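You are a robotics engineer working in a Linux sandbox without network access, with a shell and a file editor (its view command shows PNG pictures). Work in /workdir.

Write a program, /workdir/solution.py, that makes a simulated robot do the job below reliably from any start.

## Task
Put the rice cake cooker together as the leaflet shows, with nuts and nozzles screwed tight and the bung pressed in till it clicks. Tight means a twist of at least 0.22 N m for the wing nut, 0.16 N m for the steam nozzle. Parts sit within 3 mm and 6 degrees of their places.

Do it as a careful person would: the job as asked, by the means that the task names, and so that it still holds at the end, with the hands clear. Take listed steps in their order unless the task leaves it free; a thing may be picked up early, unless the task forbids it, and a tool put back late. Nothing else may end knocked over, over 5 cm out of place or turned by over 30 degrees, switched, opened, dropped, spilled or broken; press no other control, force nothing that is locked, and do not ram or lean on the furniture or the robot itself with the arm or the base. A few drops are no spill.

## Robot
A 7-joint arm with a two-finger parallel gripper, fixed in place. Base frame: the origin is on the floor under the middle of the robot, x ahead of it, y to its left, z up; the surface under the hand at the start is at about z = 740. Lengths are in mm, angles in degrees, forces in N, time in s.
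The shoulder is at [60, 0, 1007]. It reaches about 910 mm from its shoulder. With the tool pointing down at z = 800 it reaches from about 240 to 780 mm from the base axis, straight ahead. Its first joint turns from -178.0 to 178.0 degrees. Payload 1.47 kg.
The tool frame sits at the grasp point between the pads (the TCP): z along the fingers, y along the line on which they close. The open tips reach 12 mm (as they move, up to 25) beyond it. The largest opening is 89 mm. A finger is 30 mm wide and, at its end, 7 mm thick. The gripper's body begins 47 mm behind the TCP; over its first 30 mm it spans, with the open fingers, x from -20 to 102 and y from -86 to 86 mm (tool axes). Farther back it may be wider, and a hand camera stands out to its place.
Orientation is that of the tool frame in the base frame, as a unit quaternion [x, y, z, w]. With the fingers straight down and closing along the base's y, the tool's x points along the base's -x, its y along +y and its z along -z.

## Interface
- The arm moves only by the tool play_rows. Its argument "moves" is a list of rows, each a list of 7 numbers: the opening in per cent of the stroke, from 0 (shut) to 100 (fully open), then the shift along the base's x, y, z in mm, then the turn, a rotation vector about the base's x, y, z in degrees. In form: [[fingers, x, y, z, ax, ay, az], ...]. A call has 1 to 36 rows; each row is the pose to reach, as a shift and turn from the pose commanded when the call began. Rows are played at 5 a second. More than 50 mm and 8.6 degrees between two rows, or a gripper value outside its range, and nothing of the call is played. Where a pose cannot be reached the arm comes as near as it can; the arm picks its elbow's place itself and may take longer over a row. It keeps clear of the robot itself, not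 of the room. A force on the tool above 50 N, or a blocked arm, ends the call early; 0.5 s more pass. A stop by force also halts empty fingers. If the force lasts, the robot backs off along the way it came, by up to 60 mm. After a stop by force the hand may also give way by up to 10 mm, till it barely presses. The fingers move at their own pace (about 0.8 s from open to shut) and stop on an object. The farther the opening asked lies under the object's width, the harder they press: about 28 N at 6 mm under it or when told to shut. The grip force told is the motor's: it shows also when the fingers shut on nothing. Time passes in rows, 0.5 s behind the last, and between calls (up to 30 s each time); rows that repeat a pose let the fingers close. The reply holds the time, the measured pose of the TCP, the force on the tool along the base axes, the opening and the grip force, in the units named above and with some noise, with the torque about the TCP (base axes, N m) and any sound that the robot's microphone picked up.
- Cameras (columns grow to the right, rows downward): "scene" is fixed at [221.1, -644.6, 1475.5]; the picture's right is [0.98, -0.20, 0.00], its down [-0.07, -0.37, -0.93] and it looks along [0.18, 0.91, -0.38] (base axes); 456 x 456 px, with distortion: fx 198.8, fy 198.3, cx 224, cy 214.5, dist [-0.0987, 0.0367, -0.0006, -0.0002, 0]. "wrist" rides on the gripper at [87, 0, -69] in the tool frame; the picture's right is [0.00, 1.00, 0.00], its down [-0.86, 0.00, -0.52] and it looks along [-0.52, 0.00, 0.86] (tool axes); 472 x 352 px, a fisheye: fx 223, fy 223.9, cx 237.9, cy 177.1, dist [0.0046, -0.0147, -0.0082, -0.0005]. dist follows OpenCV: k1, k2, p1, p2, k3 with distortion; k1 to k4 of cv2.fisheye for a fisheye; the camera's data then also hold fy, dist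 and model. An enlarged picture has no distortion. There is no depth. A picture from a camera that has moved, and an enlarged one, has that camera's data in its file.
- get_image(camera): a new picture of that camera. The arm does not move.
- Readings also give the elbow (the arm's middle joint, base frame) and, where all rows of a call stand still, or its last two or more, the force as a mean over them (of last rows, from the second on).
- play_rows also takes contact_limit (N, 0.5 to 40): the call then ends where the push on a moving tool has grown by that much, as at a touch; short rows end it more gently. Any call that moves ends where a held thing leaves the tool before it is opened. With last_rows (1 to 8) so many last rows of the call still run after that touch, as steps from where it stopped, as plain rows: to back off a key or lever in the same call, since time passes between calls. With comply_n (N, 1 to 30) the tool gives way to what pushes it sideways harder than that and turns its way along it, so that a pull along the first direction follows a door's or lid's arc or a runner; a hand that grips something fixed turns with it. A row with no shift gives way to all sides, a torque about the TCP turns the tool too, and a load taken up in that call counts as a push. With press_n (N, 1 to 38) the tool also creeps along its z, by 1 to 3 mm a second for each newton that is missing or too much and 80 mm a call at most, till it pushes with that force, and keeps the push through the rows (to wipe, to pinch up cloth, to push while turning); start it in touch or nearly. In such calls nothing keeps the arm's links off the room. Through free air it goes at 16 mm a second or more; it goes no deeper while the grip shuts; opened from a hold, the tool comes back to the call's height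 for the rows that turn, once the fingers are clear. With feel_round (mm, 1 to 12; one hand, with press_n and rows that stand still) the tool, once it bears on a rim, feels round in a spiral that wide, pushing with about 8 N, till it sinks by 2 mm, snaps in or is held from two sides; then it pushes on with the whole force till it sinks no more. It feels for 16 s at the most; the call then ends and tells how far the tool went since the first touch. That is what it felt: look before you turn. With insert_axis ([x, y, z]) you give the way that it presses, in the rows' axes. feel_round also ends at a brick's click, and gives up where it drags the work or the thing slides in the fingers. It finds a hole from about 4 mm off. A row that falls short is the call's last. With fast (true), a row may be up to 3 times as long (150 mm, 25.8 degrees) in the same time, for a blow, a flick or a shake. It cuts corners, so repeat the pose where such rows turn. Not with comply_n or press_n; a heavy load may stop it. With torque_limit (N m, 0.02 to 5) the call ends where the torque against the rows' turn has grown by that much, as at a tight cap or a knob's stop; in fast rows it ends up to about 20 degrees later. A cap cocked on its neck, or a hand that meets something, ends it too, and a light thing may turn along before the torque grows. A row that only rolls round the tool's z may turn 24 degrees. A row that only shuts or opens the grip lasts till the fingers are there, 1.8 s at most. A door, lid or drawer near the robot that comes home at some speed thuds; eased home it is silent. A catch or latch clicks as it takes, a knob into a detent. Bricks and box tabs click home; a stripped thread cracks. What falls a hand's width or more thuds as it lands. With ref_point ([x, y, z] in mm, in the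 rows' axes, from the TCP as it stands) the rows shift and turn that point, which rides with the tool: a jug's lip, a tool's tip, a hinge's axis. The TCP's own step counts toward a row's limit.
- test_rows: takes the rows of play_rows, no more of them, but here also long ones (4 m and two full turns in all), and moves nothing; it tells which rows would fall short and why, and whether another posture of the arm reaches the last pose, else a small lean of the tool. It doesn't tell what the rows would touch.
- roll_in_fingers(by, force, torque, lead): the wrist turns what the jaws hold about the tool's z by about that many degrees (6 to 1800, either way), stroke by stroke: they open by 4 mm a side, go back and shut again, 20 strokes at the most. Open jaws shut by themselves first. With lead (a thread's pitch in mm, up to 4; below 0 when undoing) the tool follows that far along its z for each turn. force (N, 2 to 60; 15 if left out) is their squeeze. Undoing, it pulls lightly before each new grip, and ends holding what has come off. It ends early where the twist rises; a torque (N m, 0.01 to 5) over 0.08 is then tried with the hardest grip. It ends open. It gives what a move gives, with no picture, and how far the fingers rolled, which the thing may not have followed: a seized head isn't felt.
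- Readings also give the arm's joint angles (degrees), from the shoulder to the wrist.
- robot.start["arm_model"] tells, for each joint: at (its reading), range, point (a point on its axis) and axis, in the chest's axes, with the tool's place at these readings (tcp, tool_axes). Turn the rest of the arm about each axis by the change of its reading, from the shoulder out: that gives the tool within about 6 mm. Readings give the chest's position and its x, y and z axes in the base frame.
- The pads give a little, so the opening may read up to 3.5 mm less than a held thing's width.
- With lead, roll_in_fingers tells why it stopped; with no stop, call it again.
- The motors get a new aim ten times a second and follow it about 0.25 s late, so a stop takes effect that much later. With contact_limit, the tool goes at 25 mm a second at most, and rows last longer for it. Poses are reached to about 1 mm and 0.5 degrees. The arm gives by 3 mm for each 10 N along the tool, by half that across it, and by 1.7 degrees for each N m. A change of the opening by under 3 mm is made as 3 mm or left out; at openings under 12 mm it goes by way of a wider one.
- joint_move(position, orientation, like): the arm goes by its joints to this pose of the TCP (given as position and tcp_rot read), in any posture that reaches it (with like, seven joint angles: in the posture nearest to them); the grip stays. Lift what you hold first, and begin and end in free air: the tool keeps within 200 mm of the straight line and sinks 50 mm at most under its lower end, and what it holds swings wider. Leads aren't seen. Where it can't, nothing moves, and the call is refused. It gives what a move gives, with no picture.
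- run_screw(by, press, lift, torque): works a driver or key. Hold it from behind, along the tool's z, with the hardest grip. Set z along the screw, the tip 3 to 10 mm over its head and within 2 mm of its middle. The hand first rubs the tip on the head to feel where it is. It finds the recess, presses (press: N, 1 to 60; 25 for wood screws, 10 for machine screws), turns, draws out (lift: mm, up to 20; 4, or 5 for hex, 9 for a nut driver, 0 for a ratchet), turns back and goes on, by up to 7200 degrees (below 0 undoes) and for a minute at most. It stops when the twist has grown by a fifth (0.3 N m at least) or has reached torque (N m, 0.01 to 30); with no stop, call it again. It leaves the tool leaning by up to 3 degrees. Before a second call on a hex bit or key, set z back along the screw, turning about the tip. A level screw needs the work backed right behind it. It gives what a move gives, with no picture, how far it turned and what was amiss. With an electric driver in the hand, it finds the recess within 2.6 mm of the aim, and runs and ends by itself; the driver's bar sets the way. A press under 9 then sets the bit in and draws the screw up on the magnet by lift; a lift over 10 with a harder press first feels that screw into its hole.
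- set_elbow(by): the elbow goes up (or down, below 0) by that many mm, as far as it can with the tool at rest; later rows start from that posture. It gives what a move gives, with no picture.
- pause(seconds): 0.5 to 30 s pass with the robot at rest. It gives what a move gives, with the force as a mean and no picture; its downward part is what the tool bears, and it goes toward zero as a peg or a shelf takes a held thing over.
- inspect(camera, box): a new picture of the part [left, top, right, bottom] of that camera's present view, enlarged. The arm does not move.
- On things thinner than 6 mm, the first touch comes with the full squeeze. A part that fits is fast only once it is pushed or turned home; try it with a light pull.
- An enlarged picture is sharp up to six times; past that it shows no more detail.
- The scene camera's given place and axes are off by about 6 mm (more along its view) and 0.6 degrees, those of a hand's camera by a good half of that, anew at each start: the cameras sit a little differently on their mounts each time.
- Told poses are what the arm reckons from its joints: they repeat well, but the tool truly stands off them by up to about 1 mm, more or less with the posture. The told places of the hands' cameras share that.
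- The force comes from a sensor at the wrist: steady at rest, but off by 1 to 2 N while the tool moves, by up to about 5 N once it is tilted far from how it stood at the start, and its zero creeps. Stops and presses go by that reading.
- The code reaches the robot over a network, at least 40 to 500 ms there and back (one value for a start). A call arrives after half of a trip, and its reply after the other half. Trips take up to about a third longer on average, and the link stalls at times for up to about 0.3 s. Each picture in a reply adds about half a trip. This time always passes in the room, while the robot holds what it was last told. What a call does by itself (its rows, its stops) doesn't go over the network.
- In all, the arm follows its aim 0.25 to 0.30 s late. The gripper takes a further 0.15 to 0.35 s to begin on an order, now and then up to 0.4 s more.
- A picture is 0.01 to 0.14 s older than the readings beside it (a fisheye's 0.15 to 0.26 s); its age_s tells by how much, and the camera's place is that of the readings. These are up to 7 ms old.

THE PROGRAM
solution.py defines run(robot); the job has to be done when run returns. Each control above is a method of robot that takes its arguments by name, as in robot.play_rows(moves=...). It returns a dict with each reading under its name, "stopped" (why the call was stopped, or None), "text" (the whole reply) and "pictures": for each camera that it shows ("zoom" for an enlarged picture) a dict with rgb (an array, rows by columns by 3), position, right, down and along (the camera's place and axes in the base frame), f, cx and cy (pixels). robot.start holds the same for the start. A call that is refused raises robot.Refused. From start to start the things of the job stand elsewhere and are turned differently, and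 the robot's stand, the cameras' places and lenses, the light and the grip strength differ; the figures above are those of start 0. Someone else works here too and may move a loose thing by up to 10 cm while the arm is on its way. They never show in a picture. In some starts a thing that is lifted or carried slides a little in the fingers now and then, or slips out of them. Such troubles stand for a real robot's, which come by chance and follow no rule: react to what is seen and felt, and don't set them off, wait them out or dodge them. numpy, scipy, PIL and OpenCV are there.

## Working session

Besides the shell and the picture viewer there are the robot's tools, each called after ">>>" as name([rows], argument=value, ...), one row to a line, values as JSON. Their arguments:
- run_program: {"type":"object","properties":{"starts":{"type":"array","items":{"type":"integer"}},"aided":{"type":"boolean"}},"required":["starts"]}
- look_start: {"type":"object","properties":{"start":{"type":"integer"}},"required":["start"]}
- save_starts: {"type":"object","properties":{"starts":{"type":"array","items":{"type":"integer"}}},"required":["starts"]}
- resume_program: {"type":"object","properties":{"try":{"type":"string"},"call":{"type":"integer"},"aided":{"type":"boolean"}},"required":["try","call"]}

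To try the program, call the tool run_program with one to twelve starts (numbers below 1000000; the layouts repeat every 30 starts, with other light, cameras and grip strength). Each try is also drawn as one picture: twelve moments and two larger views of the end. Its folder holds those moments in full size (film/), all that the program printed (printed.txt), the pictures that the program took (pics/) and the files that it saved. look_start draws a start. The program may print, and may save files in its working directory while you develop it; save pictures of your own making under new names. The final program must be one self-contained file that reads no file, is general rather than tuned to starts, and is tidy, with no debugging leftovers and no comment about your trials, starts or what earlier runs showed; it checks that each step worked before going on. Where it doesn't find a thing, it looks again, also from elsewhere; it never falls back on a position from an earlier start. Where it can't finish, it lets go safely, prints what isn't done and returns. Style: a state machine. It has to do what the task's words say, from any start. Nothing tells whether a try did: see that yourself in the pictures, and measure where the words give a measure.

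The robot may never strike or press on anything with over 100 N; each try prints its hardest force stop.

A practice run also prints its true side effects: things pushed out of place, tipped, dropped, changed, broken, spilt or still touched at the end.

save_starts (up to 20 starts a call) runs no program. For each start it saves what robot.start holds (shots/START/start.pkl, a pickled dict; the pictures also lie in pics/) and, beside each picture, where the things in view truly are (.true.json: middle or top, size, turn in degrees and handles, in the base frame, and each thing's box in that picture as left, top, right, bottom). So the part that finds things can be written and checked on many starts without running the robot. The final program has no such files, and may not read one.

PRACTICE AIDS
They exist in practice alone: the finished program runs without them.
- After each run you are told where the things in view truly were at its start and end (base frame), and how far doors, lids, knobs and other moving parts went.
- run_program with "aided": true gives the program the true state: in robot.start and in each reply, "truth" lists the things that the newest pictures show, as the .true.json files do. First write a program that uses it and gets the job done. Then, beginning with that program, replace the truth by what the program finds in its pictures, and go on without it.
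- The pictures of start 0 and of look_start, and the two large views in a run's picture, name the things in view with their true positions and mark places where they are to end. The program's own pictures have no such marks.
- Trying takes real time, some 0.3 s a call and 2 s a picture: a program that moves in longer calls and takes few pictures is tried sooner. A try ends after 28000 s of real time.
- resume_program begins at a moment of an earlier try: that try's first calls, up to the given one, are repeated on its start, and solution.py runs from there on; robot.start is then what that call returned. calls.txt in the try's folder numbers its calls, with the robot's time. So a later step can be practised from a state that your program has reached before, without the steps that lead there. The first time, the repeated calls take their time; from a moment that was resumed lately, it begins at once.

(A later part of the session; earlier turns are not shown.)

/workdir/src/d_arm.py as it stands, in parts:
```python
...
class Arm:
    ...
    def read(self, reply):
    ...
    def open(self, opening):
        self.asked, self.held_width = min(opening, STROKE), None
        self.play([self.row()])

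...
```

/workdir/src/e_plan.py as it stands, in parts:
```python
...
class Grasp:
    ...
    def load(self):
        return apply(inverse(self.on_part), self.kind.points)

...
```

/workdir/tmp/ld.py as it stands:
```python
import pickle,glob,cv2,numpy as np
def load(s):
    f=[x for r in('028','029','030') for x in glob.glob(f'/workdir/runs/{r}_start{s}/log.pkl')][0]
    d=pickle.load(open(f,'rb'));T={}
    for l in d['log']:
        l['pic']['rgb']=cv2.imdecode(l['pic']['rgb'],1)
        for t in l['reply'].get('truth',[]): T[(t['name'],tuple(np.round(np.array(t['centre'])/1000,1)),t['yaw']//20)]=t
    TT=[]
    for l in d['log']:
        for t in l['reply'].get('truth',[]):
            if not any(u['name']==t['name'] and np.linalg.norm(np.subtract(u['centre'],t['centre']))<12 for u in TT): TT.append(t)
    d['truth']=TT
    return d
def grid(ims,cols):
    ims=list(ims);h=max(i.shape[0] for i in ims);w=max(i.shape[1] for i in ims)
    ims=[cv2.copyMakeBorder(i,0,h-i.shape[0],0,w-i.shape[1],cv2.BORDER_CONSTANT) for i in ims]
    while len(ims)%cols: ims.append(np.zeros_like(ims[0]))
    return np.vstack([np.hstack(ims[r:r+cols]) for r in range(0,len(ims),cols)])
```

```bash
cd /workdir; cat dev/spy.py; cat dev/j1.py; ls runs | tail; ls tmp | head -100
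```

```text
# ================= dev harness
import pickle, time, traceback, os, builtins
LOG=[]; OUT=open('log.txt','w')
def say(*a): print(*a,file=OUT,flush=True)
def r1(v,n=1): return np.round(np.asarray(v,float),n).tolist()
NAMES={'cooker drum':DRUM,'splash plate':PLATE,'sealing ring':RING,'cooker lid':LID,'bamboo tube':TUBE,'wing nut':NUT,'steam nozzle':NOZZLE,'filler bung':BUNG}
KINDS={k.name:k for k in NAMES.values()}
CALLS=[0]; CAP=1700
class Spy:
    def __init__(s,robot): s.r=robot; s.start=robot.start; s.Refused=robot.Refused; s.n=0; s.truth=[]; s.t=0
    def __getattr__(s,name):
        def call(**kw):
            s.n+=1; CALLS[0]+=1
            if CALLS[0]>CAP: raise Stop()
            try: r=getattr(s.r,name)(**kw)
            except s.r.Refused as e:
                say(f'  #{s.n} {name} REFUSED {e} {kw if name=="joint_move" else ""}'); s.n-=1; raise
            k={a:b for a,b in r.items() if a!='pictures'}
            k['pictures']={c:{**p,'rgb':cv2.imencode('.png',p['rgb'])[1]} for c,p in r.get('pictures',{}).items()}
            LOG.append((name,kw,k))
            if r.get('truth'): s.truth=r['truth']
            if 'position' in r and (name!='pause'):
                s.t=r['time']; o={a:b for a,b in kw.items() if a not in('moves','position','orientation','like')}
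                extra={a:b for a,b in r.items() if not a.startswith('stopped') and a not in('text','time','position','tcp_rot','gripper_width','grip_force','contact_force','mean force','moment','joint angles','truth','pictures','elbow','chest position','chest axes','stopped','arm_model',"joints allow a turn about the tool's z of")}
                say(f"  #{s.n} t{r['time']} {name[:4]} {len(kw.get('moves',[])) or ''} {r1(kw['moves'][-1]) if 'moves' in kw else ''} {o or ''} p{r['position']} w{r['gripper_width']} F{r.get('mean force') or r['contact_force']} M{r['moment'][2]} q{[round(x) for x in r['joint angles']]} {(r['stopped'] or '').split(';')[0]} {extra or ''}")
            return r
        return call
def terr(t):
    c=t.middle if t.kind is not DRUM else apply(t.pose,[-3.2,0,60])
    U=[u for u in SPY.truth if NAMES.get(u['name']) is t.kind]
    if not U: return 'no truth'
    u=min(U,key=lambda u:np.linalg.norm(c-u['centre']))
    return f"err{r1(c-u['centre'])} yaw{round(wrap(t.yaw-u['yaw']+(90 if t.kind is NUT else 0),t.kind.period),1) if t.kind.period else ''} tilt {t.tilt:.0f}/{u['tilt']}"
_fit=fit_edges; QUIET=[]; _fh=fit_held
def fit_held(picture,thing):
    QUIET.append(1); r=_fh(picture,thing); QUIET.pop(); g=picture.tool@shift(Z*18); m=inverse(g)@r[1].pose@inverse(thing.pose)@g
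    say(f"    HELD #{SPY.n} {thing.kind.name} share {r[0]:.2f} slid {r1(m[:3,3])} {r1(rotation_between(np.eye(4),m))} before {terr(thing)} after {terr(r[1])}")
    return r
def fit_edges(pictures,things,others,spreads,*a,**k):
    if QUIET: return _fit(pictures,things,others,spreads,*a,**k)
    before=things[0].pose; m=things[0].middle; b=terr(things[0]); r=_fit(pictures,things,others,spreads,*a,**k)
    say(f"    FIT #{SPY.n} {things[0].kind.name}x{len(things)} {len(pictures)}pic spr{spreads[2]} share {r[0]:.2f} hits {r[1]} moved {r1(things[0].middle-m)} {r1(rotation_between(before,things[0].pose))} before {b} after {terr(things[0])}"+(f' mount {r1(pictures[0].lens.mount,2)}' if k.get('calibrate') else ''))
    return r
_rec=recognise; _fs=fit_seated; _fl=find_loose
def recognise(pictures,guess,reach,others):
    QUIET.append(1); r=_rec(pictures,guess,reach,others); QUIET.pop()
    say(f"    REC #{SPY.n} {guess.kind.name} {r[0]:.2f} moved {r1(r[1].middle-guess.middle)} {wrap(r[1].yaw-guess.yaw):.0f} {terr(r[1])}")
    return r
def fit_seated(pictures,thing,others):
    QUIET.append(1); r=_fs(pictures,thing,others); QUIET.pop()
    say(f"    SEATED #{SPY.n} {thing.kind.name} {r[0]:.2f} off {r1(r[1].middle-thing.middle)} tilt {r[1].tilt:.1f} nominal {terr(thing)}")
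    return r
def find_loose(*a):
    r=_fl(*a)
    say(f"    LOOSE #{SPY.n}",*[f"{t.kind.name[-4:]}{r1(t.middle[:2],0)}t{t.tilt:.0f}" for t in r[0]],'| doubt',*[f"{t.kind.name[-4:]}{r1(t.middle[:2],0)}" for t in r[1]])
    return r
def dump(job):
    sc=job.scene; T=lambda t:None if t is None else (t.kind.name,t.pose)
    p=job.plan; every=sc.things()
    return dict(aim=job.arm.aim,mount=job.arm.lens.mount,asked=job.arm.asked,held_width=job.arm.held_width,top=sc.top,leaflet=None if sc.leaflet is None else sc.leaflet.pose,
        drum=T(sc.drum),loose=[T(t) for t in sc.loose],seats=[(T(s.thing),{a:b for a,b in vars(s).items() if a not in('kind','thing','place')}) for s in sc.seats],
        seat=None if job.seat is None else sc.seats.index(job.seat),held=job.held is not None,
        plan=None if p is None or p.thing not in every else (every.index(p.thing),{**vars(p.grasp),'kind':p.grasp.kind.name},p.spin,p.goal,p.rest),
        way_out=job.way_out,simple={a:b for a,b in vars(job).items() if isinstance(b,(int,float,bool))})
def restore(job,d):
    sc=job.scene; T=lambda t:None if t is None else Thing(KINDS[t[0]],t[1])
    job.arm.lens.mount=d['mount']; job.arm.asked=d['asked']; job.arm.held_width=d['held_width']; sc.top=d['top']; sc.leaflet=None if d['leaflet'] is None else Leaflet(d['leaflet'])
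    sc.drum=T(d['drum']); sc.loose=[T(t) for t in d['loose']]
    for s,(t,v) in zip(sc.seats,d['seats']): s.thing=T(t); vars(s).update(v)
    job.seat=None if d['seat'] is None else sc.seats[d['seat']]
    if d['plan']:
        i,g,spin,goal,rest=d['plan']; G=Grasp.__new__(Grasp); vars(G).update(g); G.kind=KINDS[g['kind']]
        job.plan=Plan(sc.things()[i],G,spin,goal,rest)
    job.held=job.plan.thing if d['held'] else None
    vars(job).update(d['simple']); job.way_out=d.get('way_out',[])
STATES={}
class Stop(BaseException): pass
def watch(name):
    f=getattr(Job,name)
    @functools.wraps(f)
    def g(self):
        if DEPTH: return f(self)
        STATES[SPY.n]=(name,pickle.dumps(dump(self)))
        p=self.plan
        say(f"== #{SPY.n} t{SPY.t} {name} seat {self.seat and self.seat.kind.name} "+(f"{p.thing.kind.name} tilt {p.thing.tilt:.0f} at {r1(p.thing.middle,0)} r{flat(p.thing.middle-SHOULDER):.0f} lean {angle_between((p.thing.pose@p.grasp.on_part)[:3,2],-Z):.0f} "+('seat' if p.goal is None else f'to {r1(p.rest[:3,3],0)}') if name=='pick' else ''))
        if STOP(self,name): raise Stop()
        DEPTH.append(1)
        try: return f(self)
        except Trouble as e: say('!! TROUBLE',name,e); raise
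        finally: DEPTH.pop()
    setattr(Job,name,g)
DEPTH=[]
_fo=Job.foot_height
def _foot(self):
    h=_fo(self); say(f'    FOOT #{SPY.n} {self.seat.kind.name} {h:.1f}'); return h
Job.foot_height=_foot
for _n in STATE_NAMES: watch(_n)
def run(robot):
    global SPY
    SPY=Spy(robot); first=robot.start; state='survey'
    try:
        if RESUME:
            old=pickle.load(open(f'/workdir/runs/{RESUME[0]}/log.pkl','rb')); first=old['start']; SPY.start=first
            job=Job(SPY); state,d=old['states'][RESUME[1]]; d0=pickle.loads(d); restore(job,d0); SPY.n=RESUME[1]
            job.arm.aim=d0['aim']; job.arm.read(robot.start if 'position' in robot.start else [r for _,_,r in old['log'][:RESUME[1]-old['n0']] if 'position' in r][-1])
            state=RESUME[2] if len(RESUME)>2 else state
        else: job=Job(SPY)
        job.run(getattr(job,state))
    except Stop: pass
    except Exception: say(traceback.format_exc()); print(traceback.format_exc()[-600:])
    pickle.dump(dict(log=LOG,states=STATES,start=first,n0=RESUME[1] if RESUME else 0),open('log.pkl','wb'))

# juggle test
RNG=np.random.default_rng(int(time.time()*1000)%100000)
ORDER=[NUT,NOZZLE,NUT,BUNG,TUBE,NUT,NOZZLE,BUNG,NUT,TUBE]; DROPS=[]
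def pull_needed(scene): return 0*Z
def seat_spin(*a): return 0
Scene.next_seat=lambda s: next(q for q in s.seats if q.kind is ORDER[len(DROPS)]) if len(DROPS)<len(ORDER) else None
_plans=plans
def plans(scene,seat):
    lying=any(t.kind is seat.kind and t.tilt>45 for t in scene.loose) and MARK[0]
    for p in _plans(scene,seat):
        if not(lying and p.thing.kind is seat.kind and p.thing.tilt<45): yield p
MARK=[True]
_fc=Job.find_cooker
Job.find_cooker=lambda s,p: None if s.calibrated else _fc(s,p)
def drop(self):
    t=self.held; spots=free_spots(self.scene,t,self.scene.room([t])); spot=spots[0]
    h=RNG.uniform(50,150); lean=RNG.uniform(15,55); side=azimuth_of(spot)
    g=tool_pose(spot+Z*(h+t.kind.radius*1.5),side+RNG.uniform(-60,60),lean,side)
    self.travel(g); self.arm.open(70); self.held=None; self.arm.read(SPY.pause(seconds=2))
    say(f'DROP {t.kind.name} at {r1(spot,0)} h{h:.0f} lean{lean:.0f}'); DROPS.append(1); self.troubles=self.plans=0
    return self.survey
Job.carry=drop
def give_up(self):
    say('GIVE UP'); DROPS.append(1); self.troubles=self.plans=0
    return self.recover
Job.give_up=give_up
MOST_TROUBLES=3; MOST_PLANS=14
035_start12
035_start18
035_start3
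035_start5
036_start2
036_start4
036_start6
036_start7
036_start8
036_start9
P0.pkl
P1.pkl
a.png
b.png
dr.py
ed.py
g1.py
g2.py
g3.py
g4.py
g5.py
h1.py
ld.py
lg.sh
lib.py
m_scene0.png
m_scene1.png
m_wrist0.png
m_wrist1.png
mm.py
mont.py
n1.py
o1
o1.txt
o2
o2.txt
p1.py
p2.py
pv.py
q.py
r1.py
reach.py
s1.py
s2.py
s3.py
stats.py
t1.py
t2.py
t3.py
t4.py
t5.py
t6.py
top.py
u1.py
u2.py
u3.py
u4.py
u5.py
u6.py
u7.py
u8.py
u9.py
```

```bash
cd /workdir; cat tmp/lib.py tmp/r1.py tmp/lg.sh tmp/pv.py tmp/ed.py tmp/p2.py tmp/u9.py; nproc; free -g
```

```text
import sys,pickle,cv2,numpy as np
sys.path.insert(0,'/workdir/tmp')
from ld import grid
exec(''.join(open(f'/workdir/src/{n}.py').read() for n in 'a_geom b_parts c_vision d_arm e_plan f_job'.split()))
def L(run): return pickle.load(open(f'/workdir/runs/{run}/log.pkl','rb'))
def shot(d,n):
    p=dict(list(d['log'][n-1-d['n0']][2]['pictures'].values())[-1]); p['rgb']=cv2.imdecode(p['rgb'],1); return p
def reading(d,n):
    return [r for _,_,r in d['log'][:n-d['n0']] if 'position' in r][-1]
def pose_of(r):
    p=shift(r['position']); p[:3,:3]=Rotation.from_quat(r['tcp_rot']).as_matrix(); return p
exec(open('/workdir/tmp/lib.py').read())
import re,time
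NAMES={'cooker drum':DRUM,'splash plate':PLATE,'sealing ring':RING,'cooker lid':LID,'bamboo tube':TUBE,'wing nut':NUT,'steam nozzle':NOZZLE,'filler bung':BUNG}
KINDS={k.name:k for k in NAMES.values()}
def scene_at(d,n):
    k=max(m for m in d['states'] if m<n); name,s=d['states'][k]; s=pickle.loads(s)
    sc=Scene(Kinematics(d['start'])); T=lambda t:None if t is None else Thing(KINDS[t[0]],t[1])
    sc.top=s['top']; sc.leaflet=None if s['leaflet'] is None else Leaflet(s['leaflet']); sc.drum=T(s['drum']); sc.loose=[T(t) for t in s['loose']]
    for q,(t,v) in zip(sc.seats,s['seats']): q.thing=T(t); vars(q).update(v)
    lens=Lens(d['start']); lens.mount=s['mount']
    return name,s,sc,lens
def pic(d,n,lens): return Picture(shot(d,n),lens,reading(d,n)['gripper_width'])
def terr(t,truth):
    c=t.middle; U=[u for u in truth if NAMES.get(u['name']) is t.kind]
    if not U: return 'no truth'
    u=min(U,key=lambda u:np.linalg.norm(c-u['centre']))
    roll=np.degrees(np.arcsin(t.pose[2,1]))
    return f"err{np.round(c-u['centre'],1)} yaw {wrap(t.yaw-u['yaw']+(90 if t.kind is NUT else 0),t.kind.period or 360):.0f} tilt {t.tilt:.0f}/{u['tilt']} roll {roll:.0f}/{u['foot_top_z']}"
def overlay(p,things,size=300,col=(0,255,0)):
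    im=p.rgb[...,::-1].copy()
    for t in things:
        try: e,_=visible_edges(p,[t],[])
        except Exception: continue
        for u in p.project(e[:,:3]): cv2.circle(im,tuple(np.int32(np.round(u))),1,col,-1)
    return cv2.resize(im,(size,size),interpolation=cv2.INTER_AREA)
if __name__=='__main__':
  ims=[]
  for run in sys.argv[1:]:
    d=L(run)
    for n,(nm,kw,r) in enumerate(d['log'],1+d['n0']):
        if nm!='inspect' or run=='033_start3' and n>440: continue
        name,s,sc,lens=scene_at(d,n)
        if name!='pick': continue
        t=sc.things()[s['plan'][0]]
        if t.kind.radius>60: continue
        p=pic(d,n,lens); t0=time.time()
        share,seen=recognise([p],t,16,sc.backdrop([t]))
        print(run[4:],n,t.kind.name[-4:],'%.2f'%share,terr(seen,r['truth']),'%.1fs'%(time.time()-t0))
        if share<0.75: ims.append(overlay(p,[seen]))
  if ims: cv2.imwrite('/workdir/tmp/a.png',grid(ims[:15],5))
#!/bin/bash
# lg.sh run from to : compact log
awk -v a=$2 -v b=$3 '{ if (match($0,/#[0-9]+/)) n=substr($0,RSTART+1,RLENGTH-1)+0; if (n>=a && n<=b) print }' /workdir/runs/$1/log.txt | sed -E 's/ q\[[^]]*\]//; s/stopped in row ([0-9]+): the force on the tool changed by as much as was asked/TOUCH r\1/; s/\.0([],])/\1/g; s/-0([],])/0\1/g; s/, /,/g; s/.contact_limit.: /cl/; s/ +/ /g' | cut -c1-${4:-230}
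import sys,pickle,cv2,numpy as np
sys.path.insert(0,'/workdir/tmp')
from ld import grid
# pv.py cols size run:n,n,n run:n ...
cols,size=int(sys.argv[1]),int(sys.argv[2]);ims=[]
for a in sys.argv[3:]:
    run,ns=a.split(':');d=pickle.load(open(f'/workdir/runs/{run}/log.pkl','rb'))
    for n in map(int,ns.split(',')):
        r=d['log'][n-1-d['n0']][2]
        p=list(r['pictures'].values())[-1]
        im=cv2.imdecode(p['rgb'],1)[...,::-1]
        im=cv2.resize(im,(size,int(size*im.shape[0]/im.shape[1])),interpolation=cv2.INTER_AREA)
        cv2.putText(im,f'{run} #{n}',(3,14),0,0.45,(0,255,255),1);ims.append(im)
cv2.imwrite('/workdir/tmp/a.png',grid(ims,cols))
def sub(f,a,b,n=1):
    f='/workdir/src/'+f+'.py'; s=open(f).read(); assert s.count(a)>=1,(f,a); open(f,'w').write(s.replace(a,b) if n==0 else s.replace(a,b,n))
def between(f,a,b,new):
    f='/workdir/src/'+f+'.py'; s=open(f).read(); i=s.index(a); j=s.index(b,i) if b else len(s); open(f,'w').write(s[:i]+new+s[j:])
exec(open('/workdir/tmp/lib.py').read())
import time
def scene_of(s):
    st=pickle.load(open(f'/workdir/shots/{s}/start.pkl','rb'));sc=Scene(Kinematics(st))
    sc.top,_,Lf,T=pickle.load(open(f'/workdir/data/scene{s}.pkl','rb'));sc.leaflet=Leaflet(Lf);K={k.name:k for k in (DRUM,*SEARCH_ORDER)}
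    T=[Thing(K[n],p) for n,p in T];sc.drum=T[0];sc.loose=T[1:]
    return sc
def simulate(sc,label):
    t0=time.time();out=[];kin=sc.kinematics;st=dict(q=kin.rest.copy(),legs=0);worst=0
    def go(goal,opening,load=None,but=()):
        try: R=sc.room(but).route(st['q'],goal,opening,load);st['legs']+=len(R);st['q']=R[-1]
        except Trouble as e: out.append(f'<{e}>');st['q']=kin.solve(goal) if kin.solve(goal) is not None else st['q']
    for seat in sc.seats:
        if seat.kind is NUT and pull_needed(sc).any():
            m=shift(pull_needed(sc)); out.append('PULL%d'%flat(m[:3,3]))
            for t in sc.cooker: t.pose=m@t.pose
        for n in range(8):
            t1=time.time();p=next(plans(sc,seat),None);worst=max(worst,time.time()-t1)
            if p is None: out.append(seat.kind.name+' FAIL');break
            t=p.thing;tool=t.pose@p.grasp.on_part;go(p.grasp.way_in(tool)[0],p.grasp.opening);lean=round(angle_between(tool[:3,2],-Z))
            if p.goal is None:
                w=seat_way(sc,seat,p.grasp,p.spin);go(w[0],p.grasp.width,p.grasp.load,[t])
                t.pose=sc.seat_pose(seat,p.spin);seat.thing=t;sc.loose.remove(t);out.append(seat.kind.name.split()[-1][:2].upper()+(str(lean) if lean else ''));break
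            go(shift(Z*80)@p.goal,p.grasp.width,p.grasp.load,[t])
            up=t.tilt>45;t.pose=p.rest;out.append(('u%d'%lean if up and t.tilt<45 else 'sh%d'%lean+'x'*(p.grasp.width==22.5))+('' if t.kind is seat.kind else '-'+t.kind.name[-4:]))
    print(label,' '.join(out),'| %.0fs w%.1f'%(time.time()-t0,worst),flush=True)
if __name__=='__main__':
  for s in map(int,sys.argv[1:]): simulate(scene_of(s),s)
exec(open('/workdir/tmp/lib.py').read())
import re,glob
K=Kinematics(L('036_start2')['start'])
for f in sorted(glob.glob('runs/03[56]_*/log.txt')):
    q=None
    for i,l in enumerate(open(f)):
        if i>3000: break
        if 'REFUSED' in l and 'like' in l:
            like=np.array(eval(re.search(r"'like': (\[[^]]*\])",l).group(1)))
            a,b=K.forward(q)[0],K.forward(like)[0]
            path=[place_of(K.forward(s)[0]) for s in np.linspace(q,like,21)]
            dev=max(np.linalg.norm(np.cross(p-path[0],unit(path[-1]-path[0]))) for p in path); sink=min(path[0][2],path[-1][2])-min(p[2] for p in path)
            print(f[7:-8],l.split()[0],q.astype(int),'->',np.round(like).astype(int),'r%.0f z%.0f'%(flat(place_of(b)-SHOULDER),b[2,3]),'dev %.0f sink %.0f'%(dev,sink),l.split('REFUSED')[1][:22])
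        m=re.search(r' q(\[[^]]*\])',l)
        if m: q=np.array(eval(m.group(1)),float)
q=np.array([14,43,0,120,0,-46,0.]); T,P,A=K.forward(q); print(np.round(P), np.round(place_of(T)))
2
               total        used        free      shared  buff/cache   available
Mem:               3           0           3           0           0           3
Swap:              0           0           0
```

```bash
cd /workdir; python3 tmp/u9.py | awk '!s[$1 $3 $4 $5]++' | head -70; grep -h REFUSED runs/03[56]_*/log.txt | sed -E 's/.*REFUSED //; s/\{.*//' | sort | uniq -c | sort -rn | head
```

```text
5_start0 #173 [ 46   7   0 131  27  42  83] -> [  60   31    1  109  123   32 -143] r664 z846 dev 14 sink 0  it found no way there
5_start0 #313 [ 56  -9   4 126   4  52 165] -> [ 18 -11   0 162   0 -33   0] r483 z995 dev 70 sink 21  it found no way there
5_start1 #136 [ 24   3  10 136  -1  41 -94] -> [  41    0    1  140 -120   33  141] r521 z919 dev 48 sink 0  it found no way there
5_start1 #364 [ -36   -4   -3  143    0   40 -169] -> [-37  11  -1 155   0 -17 -84] r457 z799 dev 2 sink 0  it found no way there
5_start12 #133 [-30  -9  -2 147 -10  52 -31] -> [-42   2   0 173   0 -57   0] r423 z915 dev 71 sink 24  it found no way there
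5_start18 #222 [-12 -49   0 151  10  84  57] -> [-22   9   0 162   0 -53   0] r483 z915 dev 22 sink 4  it found no way there
5_start3 #177 [ 53  -2   6 130  15  46 110] -> [  64   32    1  109  123   32 -143] r665 z845 dev 45 sink 0  it found no way there
5_start3 #417 [ 13   1   0 124 -22  56 -80] -> [ 10  27   0 158   0 -67   0] r483 z846 dev 42 sink 26  it found no way there
5_start5 #194 [ 40 -28  -1 168  13  30 134] -> [ 26  27   0 167   0 -76   0] r423 z845 dev 22 sink 16  it found no way there
6_start2 #123 [ 51 -17   1 160  23  23 130] -> [ 10  40   0 122   0 -44   0] r663 z846 dev 71 sink 0  it found no way there
6_start2 #152 [ 65  -7   3 120  20  62 100] -> [ 78   5   0 167   0 -55   0] r453 z916 dev 80 sink 15  it found no way there
6_start2 #198 [ 87  22   1 110  23  40 107] -> [ 90  15   0 150   0 -47   0] r543 z916 dev 48 sink 12  it found no way there
6_start2 #404 [  18   28    3  100   -2   52 -117] -> [ 14   8   0 161   0 -51   0] r490 z919 dev 26 sink 10  it found no way there
6_start2 #467 [  2  41  -2  80  21  50 112] -> [  -4   31    1  109  123   32 -143] r665 z846 dev 14 sink 0  it found no way there
6_start2 #659 [ 13  26   0 104   0  50  86] -> [  -3   32    1  108  122   31 -142] r671 z849 dev 54 sink 4  it found no way there
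6_start4 #47 [-13 -48  -1 178  15  48  99] -> [-42  31   0 146   0 -59   0] r543 z844 dev 45 sink 0  it found no way there
6_start4 #72 [  -8  -36    0  174   -6   31 -158] -> [-58  28   0 157   0 -67   0] r483 z844 dev 91 sink 0  it found no way there
6_start4 #562 [-56 -36   0 146   0  61   0] -> [-35 -47   1 153  -3  65 -48] r287 z994 dev 5 sink 0  it found no way there
6_start4 #631 [-57 -39   0 153   0  56   0] -> [-44 -48   1 158  -2  60 -56] r284 z965 dev 2 sink 0  it found no way there
6_start6 #135 [ 95  32  -2  84  10  54 139] -> [ 98  40   0 122   0 -44   0] r662 z845 dev 52 sink 6  it found no way there
6_start6 #295 [  71  -17    0  147  -12   34 -150] -> [ -2  12   0 156   0 -50   0] r513 z916 dev 123 sink 12  it found no way there
6_start7 #44 [ -29  -32    0  172  -10   30 -147] -> [ -28  -44    1  165   -6   47 -151] r289 z914 dev 4 sink 0  it found no way there
6_start7 #46 [ -25  -44   -2  165   -9   48 -148] -> [  16    4    1  136 -120   33  141] r545 z914 dev 94 sink 0  it found no way there
6_start7 #66 [-87 -43 109 146  21 -26  37] -> [  18   15    1  135 -129   39  153] r545 z845 dev 115 sink 0  it found no way there
6_start7 #95 [-18 -12   2 139 -13  57 -66] -> [   4   32   -1  109 -123   32  143] r665 z845 dev 96 sink 0  it found no way there
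6_start7 #536 [  3  -7  -1 119   0  69   0] -> [-22 -47  -1 175  -2   0 -44] r380 z1004 dev 27 sink 2  it found no way there
6_start7 #654 [ -3  14   2 113 -34  44 -98] -> [  6  31   0 147   0 -60   0] r539 z844 dev 52 sink 17  it found no way there
6_start7 #1227 [  3   8   3 113  -1  60   1] -> [  5  -7   1 155  -1 -15 -39] r500 z951 dev 25 sink 12  it found no way there
6_start8 #488 [ 16 -16  -2 161  48  27  86] -> [ 19   5  -1 165  24 -25  43] r411 z810 dev 19 sink 2  it found no way there
6_start8 #514 [ 22   3   0 135   0  43 106] -> [ 22 -12   0 167   0 -10  35] r410 z871 dev 3 sink 2  it found no way there
6_start8 #728 [ 13 -13   1 157  47  33  78] -> [ 18   7   0 163  23 -22  39] r415 z800 dev 18 sink 2  it found no way there
6_start9 #47 [ 48   4   1 139   1   0 -83] -> [  2   9   0 162   0 -53   0] r483 z915 dev 57 sink 9  it found no way there
6_start9 #246 [  57  -23    2  150  -20   44 -111] -> [ 10  26   0 168   0 -76   0] r423 z846 dev 102 sink 12  it found no way there
6_start9 #348 [  0  13   2 121  -1  46 -91] -> [  6  17   0 152   0 -33  59] r500 z822 dev 28 sink 14  it found no way there
6_start9 #458 [ 15  10   4 130 -42  39 -76] -> [  6   8   0 163   0 -53   0] r479 z915 dev 36 sink 21  it found no way there
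[[  60.    0. 1007.]
 [  60.    0. 1007.]
 [ 254.   48. 1221.]
 [ 291.   58. 1186.]
 [ 460.  100.  881.]
 [ 578.  129.  904.]] [707. 161. 836.]
     35 it found no way there; nothing moved 
```

```bash
cd /workdir; python3 - <<'P'
import pickle
st=pickle.load(open('shots/0/start.pkl','rb'))
print(st['arm_model'])
print([k for k in st])
P
```

```text
{'at': [34.48, -0.83, 0.94, 93.03, -0.01, 87.8, -144.66], 'range': [[-175.0, 175.0], [-116.0, 118.0], [-175.0, 175.0], [-3.0, 181.0], [-175.0, 175.0], [-95.0, 178.0], [-175.0, 175.0]], 'point': [[60.0, 0.0, 0.0], [60.0, 0.0, 0.0], [56.5, -2.4, 293.0], [99.3, 28.0, 293.7], [380.6, 228.1, 358.1], [380.6, 228.1, 358.1], [442.6, 272.1, 261.1]], 'axis': [[0.0, 0.0, 1.0], [-0.5661, 0.8243, 0.0], [-0.012, -0.0082, 0.9999], [-0.5796, 0.8149, -0.0002], [0.8143, 0.5791, -0.0383], [-0.5796, 0.8149, -0.0005], [0.0003, -0.0003, -1.0]], 'slides': [False, False, False, False, False, False, False], 'tcp': [442.6, 272.1, 111.3], 'tool_axes': [[-1.0, -0.0014, -0.0003], [-0.0014, 1.0, -0.0003], [0.0003, -0.0003, -1.0]]}
['stopped', 'text', 'time', 'position', 'tcp_rot', 'contact_force', 'moment', 'gripper_width', 'grip_force', 'joint angles', 'elbow', 'chest position', 'chest axes', 'pictures', 'arm_model']
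```

```bash
cd /workdir; cat > tmp/v1.py <<'P'
exec(open('/workdir/tmp/lib.py').read())
import glob,os
for f in sorted(glob.glob('runs/03[3456]_*/log.pkl')):
    d=pickle.load(open(f,'rb')); q=np.array(d['start']['joint angles']); tot=0
    for n,(nm,kw,r) in enumerate(d['log'],1):
        if 'joint angles' not in r: continue
        q2=np.array(r['joint angles'])
        if nm=='joint_move':
            like=np.array(kw['like']); tot+=1
            if q[5]*like[5]<0 or np.abs(q2-like).max()>25: print(f[7:-8],n,q.astype(int),'like',like.astype(int),'got',q2.astype(int),'%.1f'%(r['time']-t))
        q=q2; t=r['time']
    print(f,tot)
P
python3 tmp/v1.py | head -120
```

```text
3_start0 170 [ 36   1  -2 141  17  21 143] like [ 14  40   0 121   0 -43   0] got [ 13  40   0 121   0 -43   0] 5.1
3_start0 177 [ 13  17   0 124   0 -24   0] like [ 33  13   0 110  -6  30 -21] got [ 31  14   2 110  -7  30 -21] 2.3
3_start0 191 [ 50  12   3 106 -15  72 -43] like [ 33 -25   0 173   0 -29   0] got [ 33 -25   1 173   0 -29   0] 3.6
3_start0 199 [ 32 -25   0 173  -1 -29   1] like [ 45   1   0 123  22  55  81] got [ 39   1   4 123  22  55  81] 2.8
runs/033_start0/log.pkl 69
runs/033_start1/log.pkl 64
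3_start12 133 [-30  -4  -4 154  -7   6 -12] like [-42   2   0 173   0 -57   0] got [-34   2  -7 173   0 -57   0] 2.2
3_start12 141 [-39   1  -2 173   0 -56   0] like [-41   4   0 132   0  42  89] got [-34   4  -7 132   0  42  89] 2.8
runs/033_start12/log.pkl 77
3_start18 132 [-19 -17   0 163   6   8  24] like [-21   5   0 167   0 -55   0] got [-23   5   1 167   0 -55   0] 2.1
3_start18 140 [-20   4  -1 167   0 -54   0] like [-22   9   0 126   0  44 -89] got [-27   9   5 126  -1  44 -89] 2.7
runs/033_start18/log.pkl 68
runs/033_start3/log.pkl 111
3_start5 124 [ 98  25   3 106 -26  47 -85] like [ 98  31   1 117 -13   0 -42] got [ 97  31   1 117 -14   0 -42] 1.9
3_start5 132 [ 98  25  -1 131  -1 -38   1] like [ 97  42   0  75   0  61 -89] got [ 97  42   1  76  -1  62 -89] 2.8
3_start5 281 [ 24   1   1 173   0 -57   0] like [ 26   4   0 132   0  42  89] got [ 31   4  -5 132   0  42  89] 2.9
runs/033_start5/log.pkl 59
runs/034_start0/log.pkl 1
5_start0 246 [ 17  28   0 118  -1   7  -7] like [ 13  29   0 152   0 -63   0] got [ 12  29   2 152   0 -63  -1] 2.4
5_start0 253 [ 13  12   0 156   0 -50   0] like [ 13  19   0 112   0  48 -88] got [ 12  19   2 112   0  48 -87] 3.0
5_start0 331 [ 16   8   0 161   0 -52   0] like [ 17  14   0 119   0  46 -89] got [ 15  14   2 119  -1  45 -89] 3.1
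5_start0 498 [ 15  50   0  82  -2  20 -24] like [ 14  40   0 121   0 -44   0] got [ 12  40   1 121   0 -44  -1] 2.4
5_start0 505 [ 12  29   1 124   0 -36  -1] like [14 48  0 61  0 69  0] got [14 49 -1 60  0 70  0] 3.2
5_start0 562 [ 36 -11   0 160  13   6 163] like [ 26  -8  -2 169 -28 -18  14] got [ 24  -8  -1 169 -31 -18  16] 4.0
5_start0 579 [ 10   0  11 159   0 -15   0] like [ 16  12   5 130   0  28   0] got [ 15  12   6 130   0  28   0] 2.8
5_start0 592 [ 21  14   0 134   0   8   2] like [ 21   4   0 167   0 -54   0] got [ 23   4  -1 167   0 -54   0] 2.4
5_start0 600 [ 22   4   0 167   0 -54   0] like [ 22   7   0 125   0  47   0] got [ 24   7  -2 125   0  47   0] 3.1
runs/035_start0/log.pkl 141
5_start1 377 [-36   0   0 172   1 -55   0] like [-38   4   0 132   0  42 -90] got [-39   4   1 132   0  43 -89] 2.7
5_start1 392 [-35  17  -3 114   1  60   0] like [-37   1   0 173   0 -57   0] got [-39   1   1 173   0 -57   0] 3.2
runs/035_start1/log.pkl 78
5_start12 148 [-39   1  -2 173   0 -57   0] like [-41   4   0 132   0  42  70] got [-36   4  -6 133   0  42  70] 2.8
runs/035_start12/log.pkl 57
5_start18 239 [-20   8  -1 161   0 -52   0] like [-22  14   0 119   0  46 -89] got [-22  14   0 119   0  46 -90] 2.8
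runs/035_start18/log.pkl 82
5_start3 347 [ 10  10   1 140  -2   6  -4] like [ 13   4   0 167   0 -54   0] got [ 14   4   0 167   0 -54   0] 2.0
5_start3 355 [ 13   4   0 167   0 -54   0] like [ 14   7   0 125   0  47   0] got [ 12   7   1 125   0  47   0] 2.8
5_start3 371 [ 12   0   1 121   0  58   0] like [ 44  17   0  97   0  65 -89] got [ 12   0   1 121   0  58   0] 0.7
5_start3 432 [  8   8   1 161   0 -51   0] like [ 10  12   0 118   0  48   0] got [ 12  12  -2 118   0  48   0] 2.8
5_start3 497 [ 20  10   1 141   0   6   0] like [ 21   1   0 173   0 -56   0] got [ 21   1   0 173   0 -56   0] 2.0
5_start3 505 [ 20   1   1 173   0 -56   0] like [ 22   2   0 131   0  45   0] got [ 19   2   2 132   0  45   0] 2.9
5_start3 573 [ 18  10   0 141   0   6   0] like [ 17   1   0 173   0 -56   0] got [ 16   1   2 173   0 -56   0] 2.0
5_start3 581 [ 17   1   0 173   0 -56   0] like [ 18   2   0 131   0  45   0] got [ 18   2   0 131   0  45   0] 2.9
runs/035_start3/log.pkl 182
5_start5 126 [ 95  26   3 104 -17  48 -92] like [ 96  30   1 119  -8  -1 -46] got [ 96  30   1 119 -12  -1 -43] 2.0
5_start5 134 [ 93  22   5 137   2 -42  -3] like [ 97  35   0  86   0  57 -90] got [ 97  35   1  86  -1  57 -89] 2.9
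5_start5 146 [ 95  30   3  82  -2  66 -92] like [ 58 -12   0 134   0  57 -90] got [ 83  17   2  98  -1  63 -91] 1.4
5_start5 209 [ 22   1   3 173   0 -56   0] like [ 26   4   0 132   0  42  89] got [ 27   4  -1 132   0  42  89] 2.9
5_start5 520 [ 17 -11  -2 136  19  60  65] like [ 20   7   0 151   9  -7  32] got [ 21   7  -1 151   7  -7  34] 2.4
5_start5 528 [ 24   1   1 173   0 -56   0] like [ 25   2   0 131   0  45   0] got [ 21   2   4 131   0  45   0] 2.9
runs/035_start5/log.pkl 183
6_start2 44 [ 22  28   1  99 -16  52 -81] like [ 20  30   0 120  -8  -1 -40] got [ 20  30   0 120  -8  -1 -40] 2.1
6_start2 52 [ 16   4   1 144   0 -30   0] like [ 88  20   0  97  -6  72 -28] got [ 86  20   3  97  -7  72 -27] 3.0
6_start2 67 [ 46  10  -1 123  -1  20 -13] like [  2   0   0 150   0 -31   0] got [  8   0  -7 150  -1 -31   1] 2.2
6_start2 75 [  2  15   0 150   0 -48   0] like [ 18  29   0  96   0  54 -90] got [ 16  29   1  96  -1  54 -89] 3.0
6_start2 138 [ 10  18   0 124   0 -24   0] like [ 70  -1   0 128  22  49  95] got [ 54  -1  15 128  23  49  94] 3.7
6_start2 167 [ 74   4   3 167   0 -54   0] like [ 97  23   0 107 -32  48 -80] got [ 94  23   3 107 -34  48 -79] 3.0
6_start2 213 [ 84   0   5 150   0 -31   0] like [ 50  23   0 100   0  24   0] got [ 49  23   0 100  -1  24   0] 2.3
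6_start2 265 [ 12  25   0 122  13   2  37] like [ 18  32   0 141   0 -55   0] got [ 18  32   0 141   0 -55   0] 2.3
6_start2 272 [ 18  18   0 144   0 -45   0] like [ 18  29   0  96   0  54 -90] got [ 16  29   2  96  -1  54 -89] 2.9
6_start2 287 [18 28 -1 98  0 53 85] like [ 18  21   0 130   0  -5 -54] got [ 17  21   0 130  -3  -5 -51] 3.9
6_start2 291 [ 17  21   0 130  -3  -5 -51] like [ 14 -22   0 125   0  46   0] got [ 13 -22   1 125   0  46   0] 2.2
6_start2 419 [ 13   8   0 160   0 -50   0] like [ 13  14   0 119   0  46 -72] got [ 12  14   1 119   0  46 -71] 2.9
6_start2 492 [-61  54  70 120  14 -16 -69] like [ 14 -34   0 133   0  49   0] got [ 14 -34   0 134   0  49   0] 2.9
6_start2 523 [ 2 45  0 67  0 67  0] like [  2  29   0 113   0  -4  40] got [  2  29   0 112   4  -3  38] 2.5
6_start2 527 [  2  29   0 112   4  -3  37] like [  0 -12   0 116   0  45   0] got [ -3 -12   2 116   1  44   0] 2.0
6_start2 683 [-60  55  74 117  35 -16 -90] like [ 14 -34   0 133   0  49   0] got [ 14 -34   0 133   0  49   0] 2.9
6_start2 714 [  0  23   2 105  -1  50 -91] like [  9   8   0 146   0  -5  -5] got [  9   8   1 146   3  -5  -8] 2.8
6_start2 718 [  9   8   1 146   3  -5  -8] like [  0 -12   0 116   0  45   0] got [  0 -12   0 116   0  45   0] 2.0
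6_start2 790 [ 102   32    4   93  -24   47 -106] like [ 98  35   0 123   0 -51   0] got [ 96  35   2 123   0 -51  -1] 4.2
6_start2 797 [ 96  25   2 125   0 -42  -1] like [81 33  0 74  0 71  0] got [80 33  1 75  0 70  0] 3.3
runs/036_start2/log.pkl 184
6_start6 49 [  7  39  -1 105   7   1  61] like [  2  37   0 128   0 -47   0] got [  2  37   0 128   0 -47   0] 2.3
6_start6 56 [  2  13   0 131   0 -27   0] like [ 50  11   0 123  -7  14 -40] got [ 48  11   2 123  -8  14 -40] 2.9
6_start6 146 [104  29 -13 114 -24 -16  55] like [105 -12   0 116   0  45   0] got [105 -12   0 116   0  45   0] 2.3
6_start6 236 [ 97  39   0 102   0   7   0] like [ 98  40   0 120   0 -42   0] got [ 97  40   0 120   0 -42   0] 1.9
6_start6 243 [ 96  29   2 123   1 -34  -1] like [98 49  0 62  0 67 72] got [98 49  0 62  0 67 72] 3.0
6_start6 313 [ -1  11   0 156   0 -49   0] like [ 29 -11   0 149  23  48  61] got [ 29 -11   0 149  23  47  61] 2.9
6_start6 325 [ 29  -9   0 147  22  50  56] like [ -9  37   0 128   0 -47   0] got [-10  37   0 128   0 -47   0] 4.1
6_start6 332 [ -9  13   0 131   0 -27   0] like [ 31  11   0 122   5  14  47] got [ 30  11   0 122   4  14  49] 1.9
6_start6 346 [ 70  15   1 117  13  45  93] like [ 72  23   0 131   6  -6  46] got [ 72  23   0 131   5  -6  47] 2.1
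6_start6 354 [ 70   0   4 150   0 -31   0] like [ 35   6   0 127   0  14   0] got [ 36   6   0 127   0  15   0] 2.1
6_start6 457 [94 46  2 90 -2 12 24] like [ 98  40   0 120   0 -42   0] got [ 97  40   0 120   0 -42   0] 2.1
6_start6 464 [ 99  29  -1 123   0 -34   0] like [ 97  49   0  62   0  67 -72] got [ 98  49  -1  62   1  67 -72] 2.9
6_start6 475 [ 98  48   0  65   0  66 -67] like [ 98  33   0 116  -1 -19 -48] got [ 97  33   0 116   1 -19 -51] 2.8
6_start6 479 [ 97  33   0 116   1 -19 -51] like [105 -34   0 133   0  49   0] got [102 -34   2 134   1  49  -1] 2.5
6_start6 569 [ 70  -2  14 124   0  57   0] like [ 74 -29   0 170   2  -8  41] got [ 74 -29   0 170   1  -8  42] 2.4
6_start6 573 [ 74 -29   0 170   1  -8  42] like [ 75 -22   0 125   0  46   0] got [ 73 -22   1 125   0  46   0] 2.1
6_start6 626 [ 3 41 -2 77  1 61 87] like [  1  23   0 122   0 -13   3] got [  2  23  -1 122  -4 -13   6] 3.0
6_start6 630 [  2  23  -1 122  -4 -12   6] like [  0 -34   0 133   0  49   0] got [  0 -34   0 134   0  49   0] 2.4
6_start6 697 [ -2  23   0 120   0  14   0] like [ -1  11   0 155   0 -49   0] got [ -2  11   0 156   0 -50   0] 2.2
6_start6 705 [ -2  11   0 156   0 -49   0] like [ -1  17   0 111   0  50   0] got [ -2  17   0 111   0  50   0] 3.0
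6_start6 721 [ -3  17   1 132  -1   2 -20] like [ -2  20   0 150   0 -45 -43] got [ -2  20   0 150   0 -45 -43] 1.9
6_start6 725 [ -2  20   0 150   0 -45 -43] like [-14 -12   0 116   0  45   0] got [-14 -12   0 116   0  44   0] 2.8
6_start6 765 [  3  28   0 118   9   4  36] like [  2  31   0 145   0 -58   0] got [  3  31  -1 145   0 -58   0] 2.3
6_start6 772 [  3  15  -1 149   0 -47   0] like [  2  23   0 104   0  51   0] got [  1  23   0 104   0  51   0] 3.0
6_start6 950 [ 65   0   8 142   0   8   0] like [ 74  10   0 144   0  -4   0] got [ 74  10   0 144  -1  -4   1] 2.0
6_start6 953 [ 74  10   0 144  -1  -4   1] like [ 74   0   0 142   0   8   0] got [ 72   0   1 142   0   8   0] 1.7
6_start6 1106 [ 45   9  -1 113   0  29   0] like [ 14   5   0 137   0 -34   0] got [ 16   4  -2 137  -1 -33   1] 2.4
6_start6 1114 [ 13  17   0 138   0 -47   0] like [14 31  0 79  0 69  0] got [13 30  0 79  0 69  0] 3.3
6_start6 1125 [13 31  0 79  0 69  0] like [ 14  20   0 126   0  -7  21] got [ 13  20   0 126   1  -7  19] 2.5
6_start6 1129 [ 14  20   0 126   1  -7  19] like [ 15 -12   0 116   0  45   0] got [ 12 -12   2 116   0  45   0] 2.2
runs/036_start6/log.pkl 339
6_start7 81 [-97 -52 122 144  22 -33  43] like [-57 -28  61 144   2   5 -10] got [-57 -28  60 144   0   5  -9] 2.1
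6_start7 125 [  8  23   2 105   0  50 -62] like [  9  14   0 140   0 -18  27] got [  4  14   6 140   5 -18  22] 3.1
6_start7 129 [  4  14   6 140   5 -18  22] like [ 14 -34   0 134   0  49   0] got [ 15 -34   0 134   0  49   0] 2.2
6_start7 184 [-92  39   0 103   9   2  56] like [-90  40   0 121   0 -43   0] got [-88  40  -1 121   0 -44   1] 2.1
6_start7 191 [-86  17  -4 124  -2 -24   2] like [-52   3   0 130   0  15  71] got [-51   3  -1 130   0  14  71] 3.1
6_start7 224 [  9  38   0  85  20  48 113] like [ 13  29   0 124   0 -35   0] got [ 13  29   0 124   0 -35   0] 4.0
6_start7 229 [ 13  28   0 124   0 -35   0] like [ 1 36  0 91  0 29  0] got [ 1 36  0 91  0 29  0] 2.1
6_start7 270 [ 2 40 -1 91  0 26  0] like [ 13  29   0 124   0 -35   0] got [ 14  29   0 124   0 -35   0] 2.0
6_start7 278 [ 13  17   0 124   0 -24   0] like [ -35    1    0  123   25   64 -119] got [ -33    1   -2  123   25   64 -119] 3.2
6_start7 311 [-63   0  -5 143   9   2  54] like [-105   21    0  137    0  -41    0] got [-104   22   -2  137   -1  -42    2] 3.0
6_start7 319 [-101   22   -4  137   -1  -41    2] like [-106   34    0   85    0   59    0] got [-104   34   -2   85    1   59    0] 2.8
6_start7 334 [-102   32   -4   88    2   58   -1] like [-105   23    0  129    0  -18  -33] got [-103   23   -3  129   -5  -18  -29] 2.6
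6_start7 338 [-103   23   -3  129   -5  -18  -28] like [-105  -22    0  125    0   46    0] got [-101  -22   -3  125   -2   46    1] 2.4
6_start7 468 [-100   49   -2   62    1   68    0] like [-101   28    0  112    0   -2   14] got [-102   28    0  113    0   -2   14] 2.3
6_start7 472 [-102   28    0  112    0   -2   14] like [-105  -12    0  116    0   45    0] got [-103  -12   -1  116    0   45    0] 1.8
6_start7 541 [-20 -46  -9 174 -25   0 -27] like [-24 -28   0 179  -3 -23 -42] got [-24 -28   1 179  -3 -23 -42] 1.3
6_start7 545 [-24 -28   1 179  -3 -23 -42] like [-15 -34   0 134   0  49   0] got [-15 -34   0 134   0  49   0] 2.3Exception ignored on flushing sys.stdout:
BrokenPipeError: [Errno 32] Broken pipe
```

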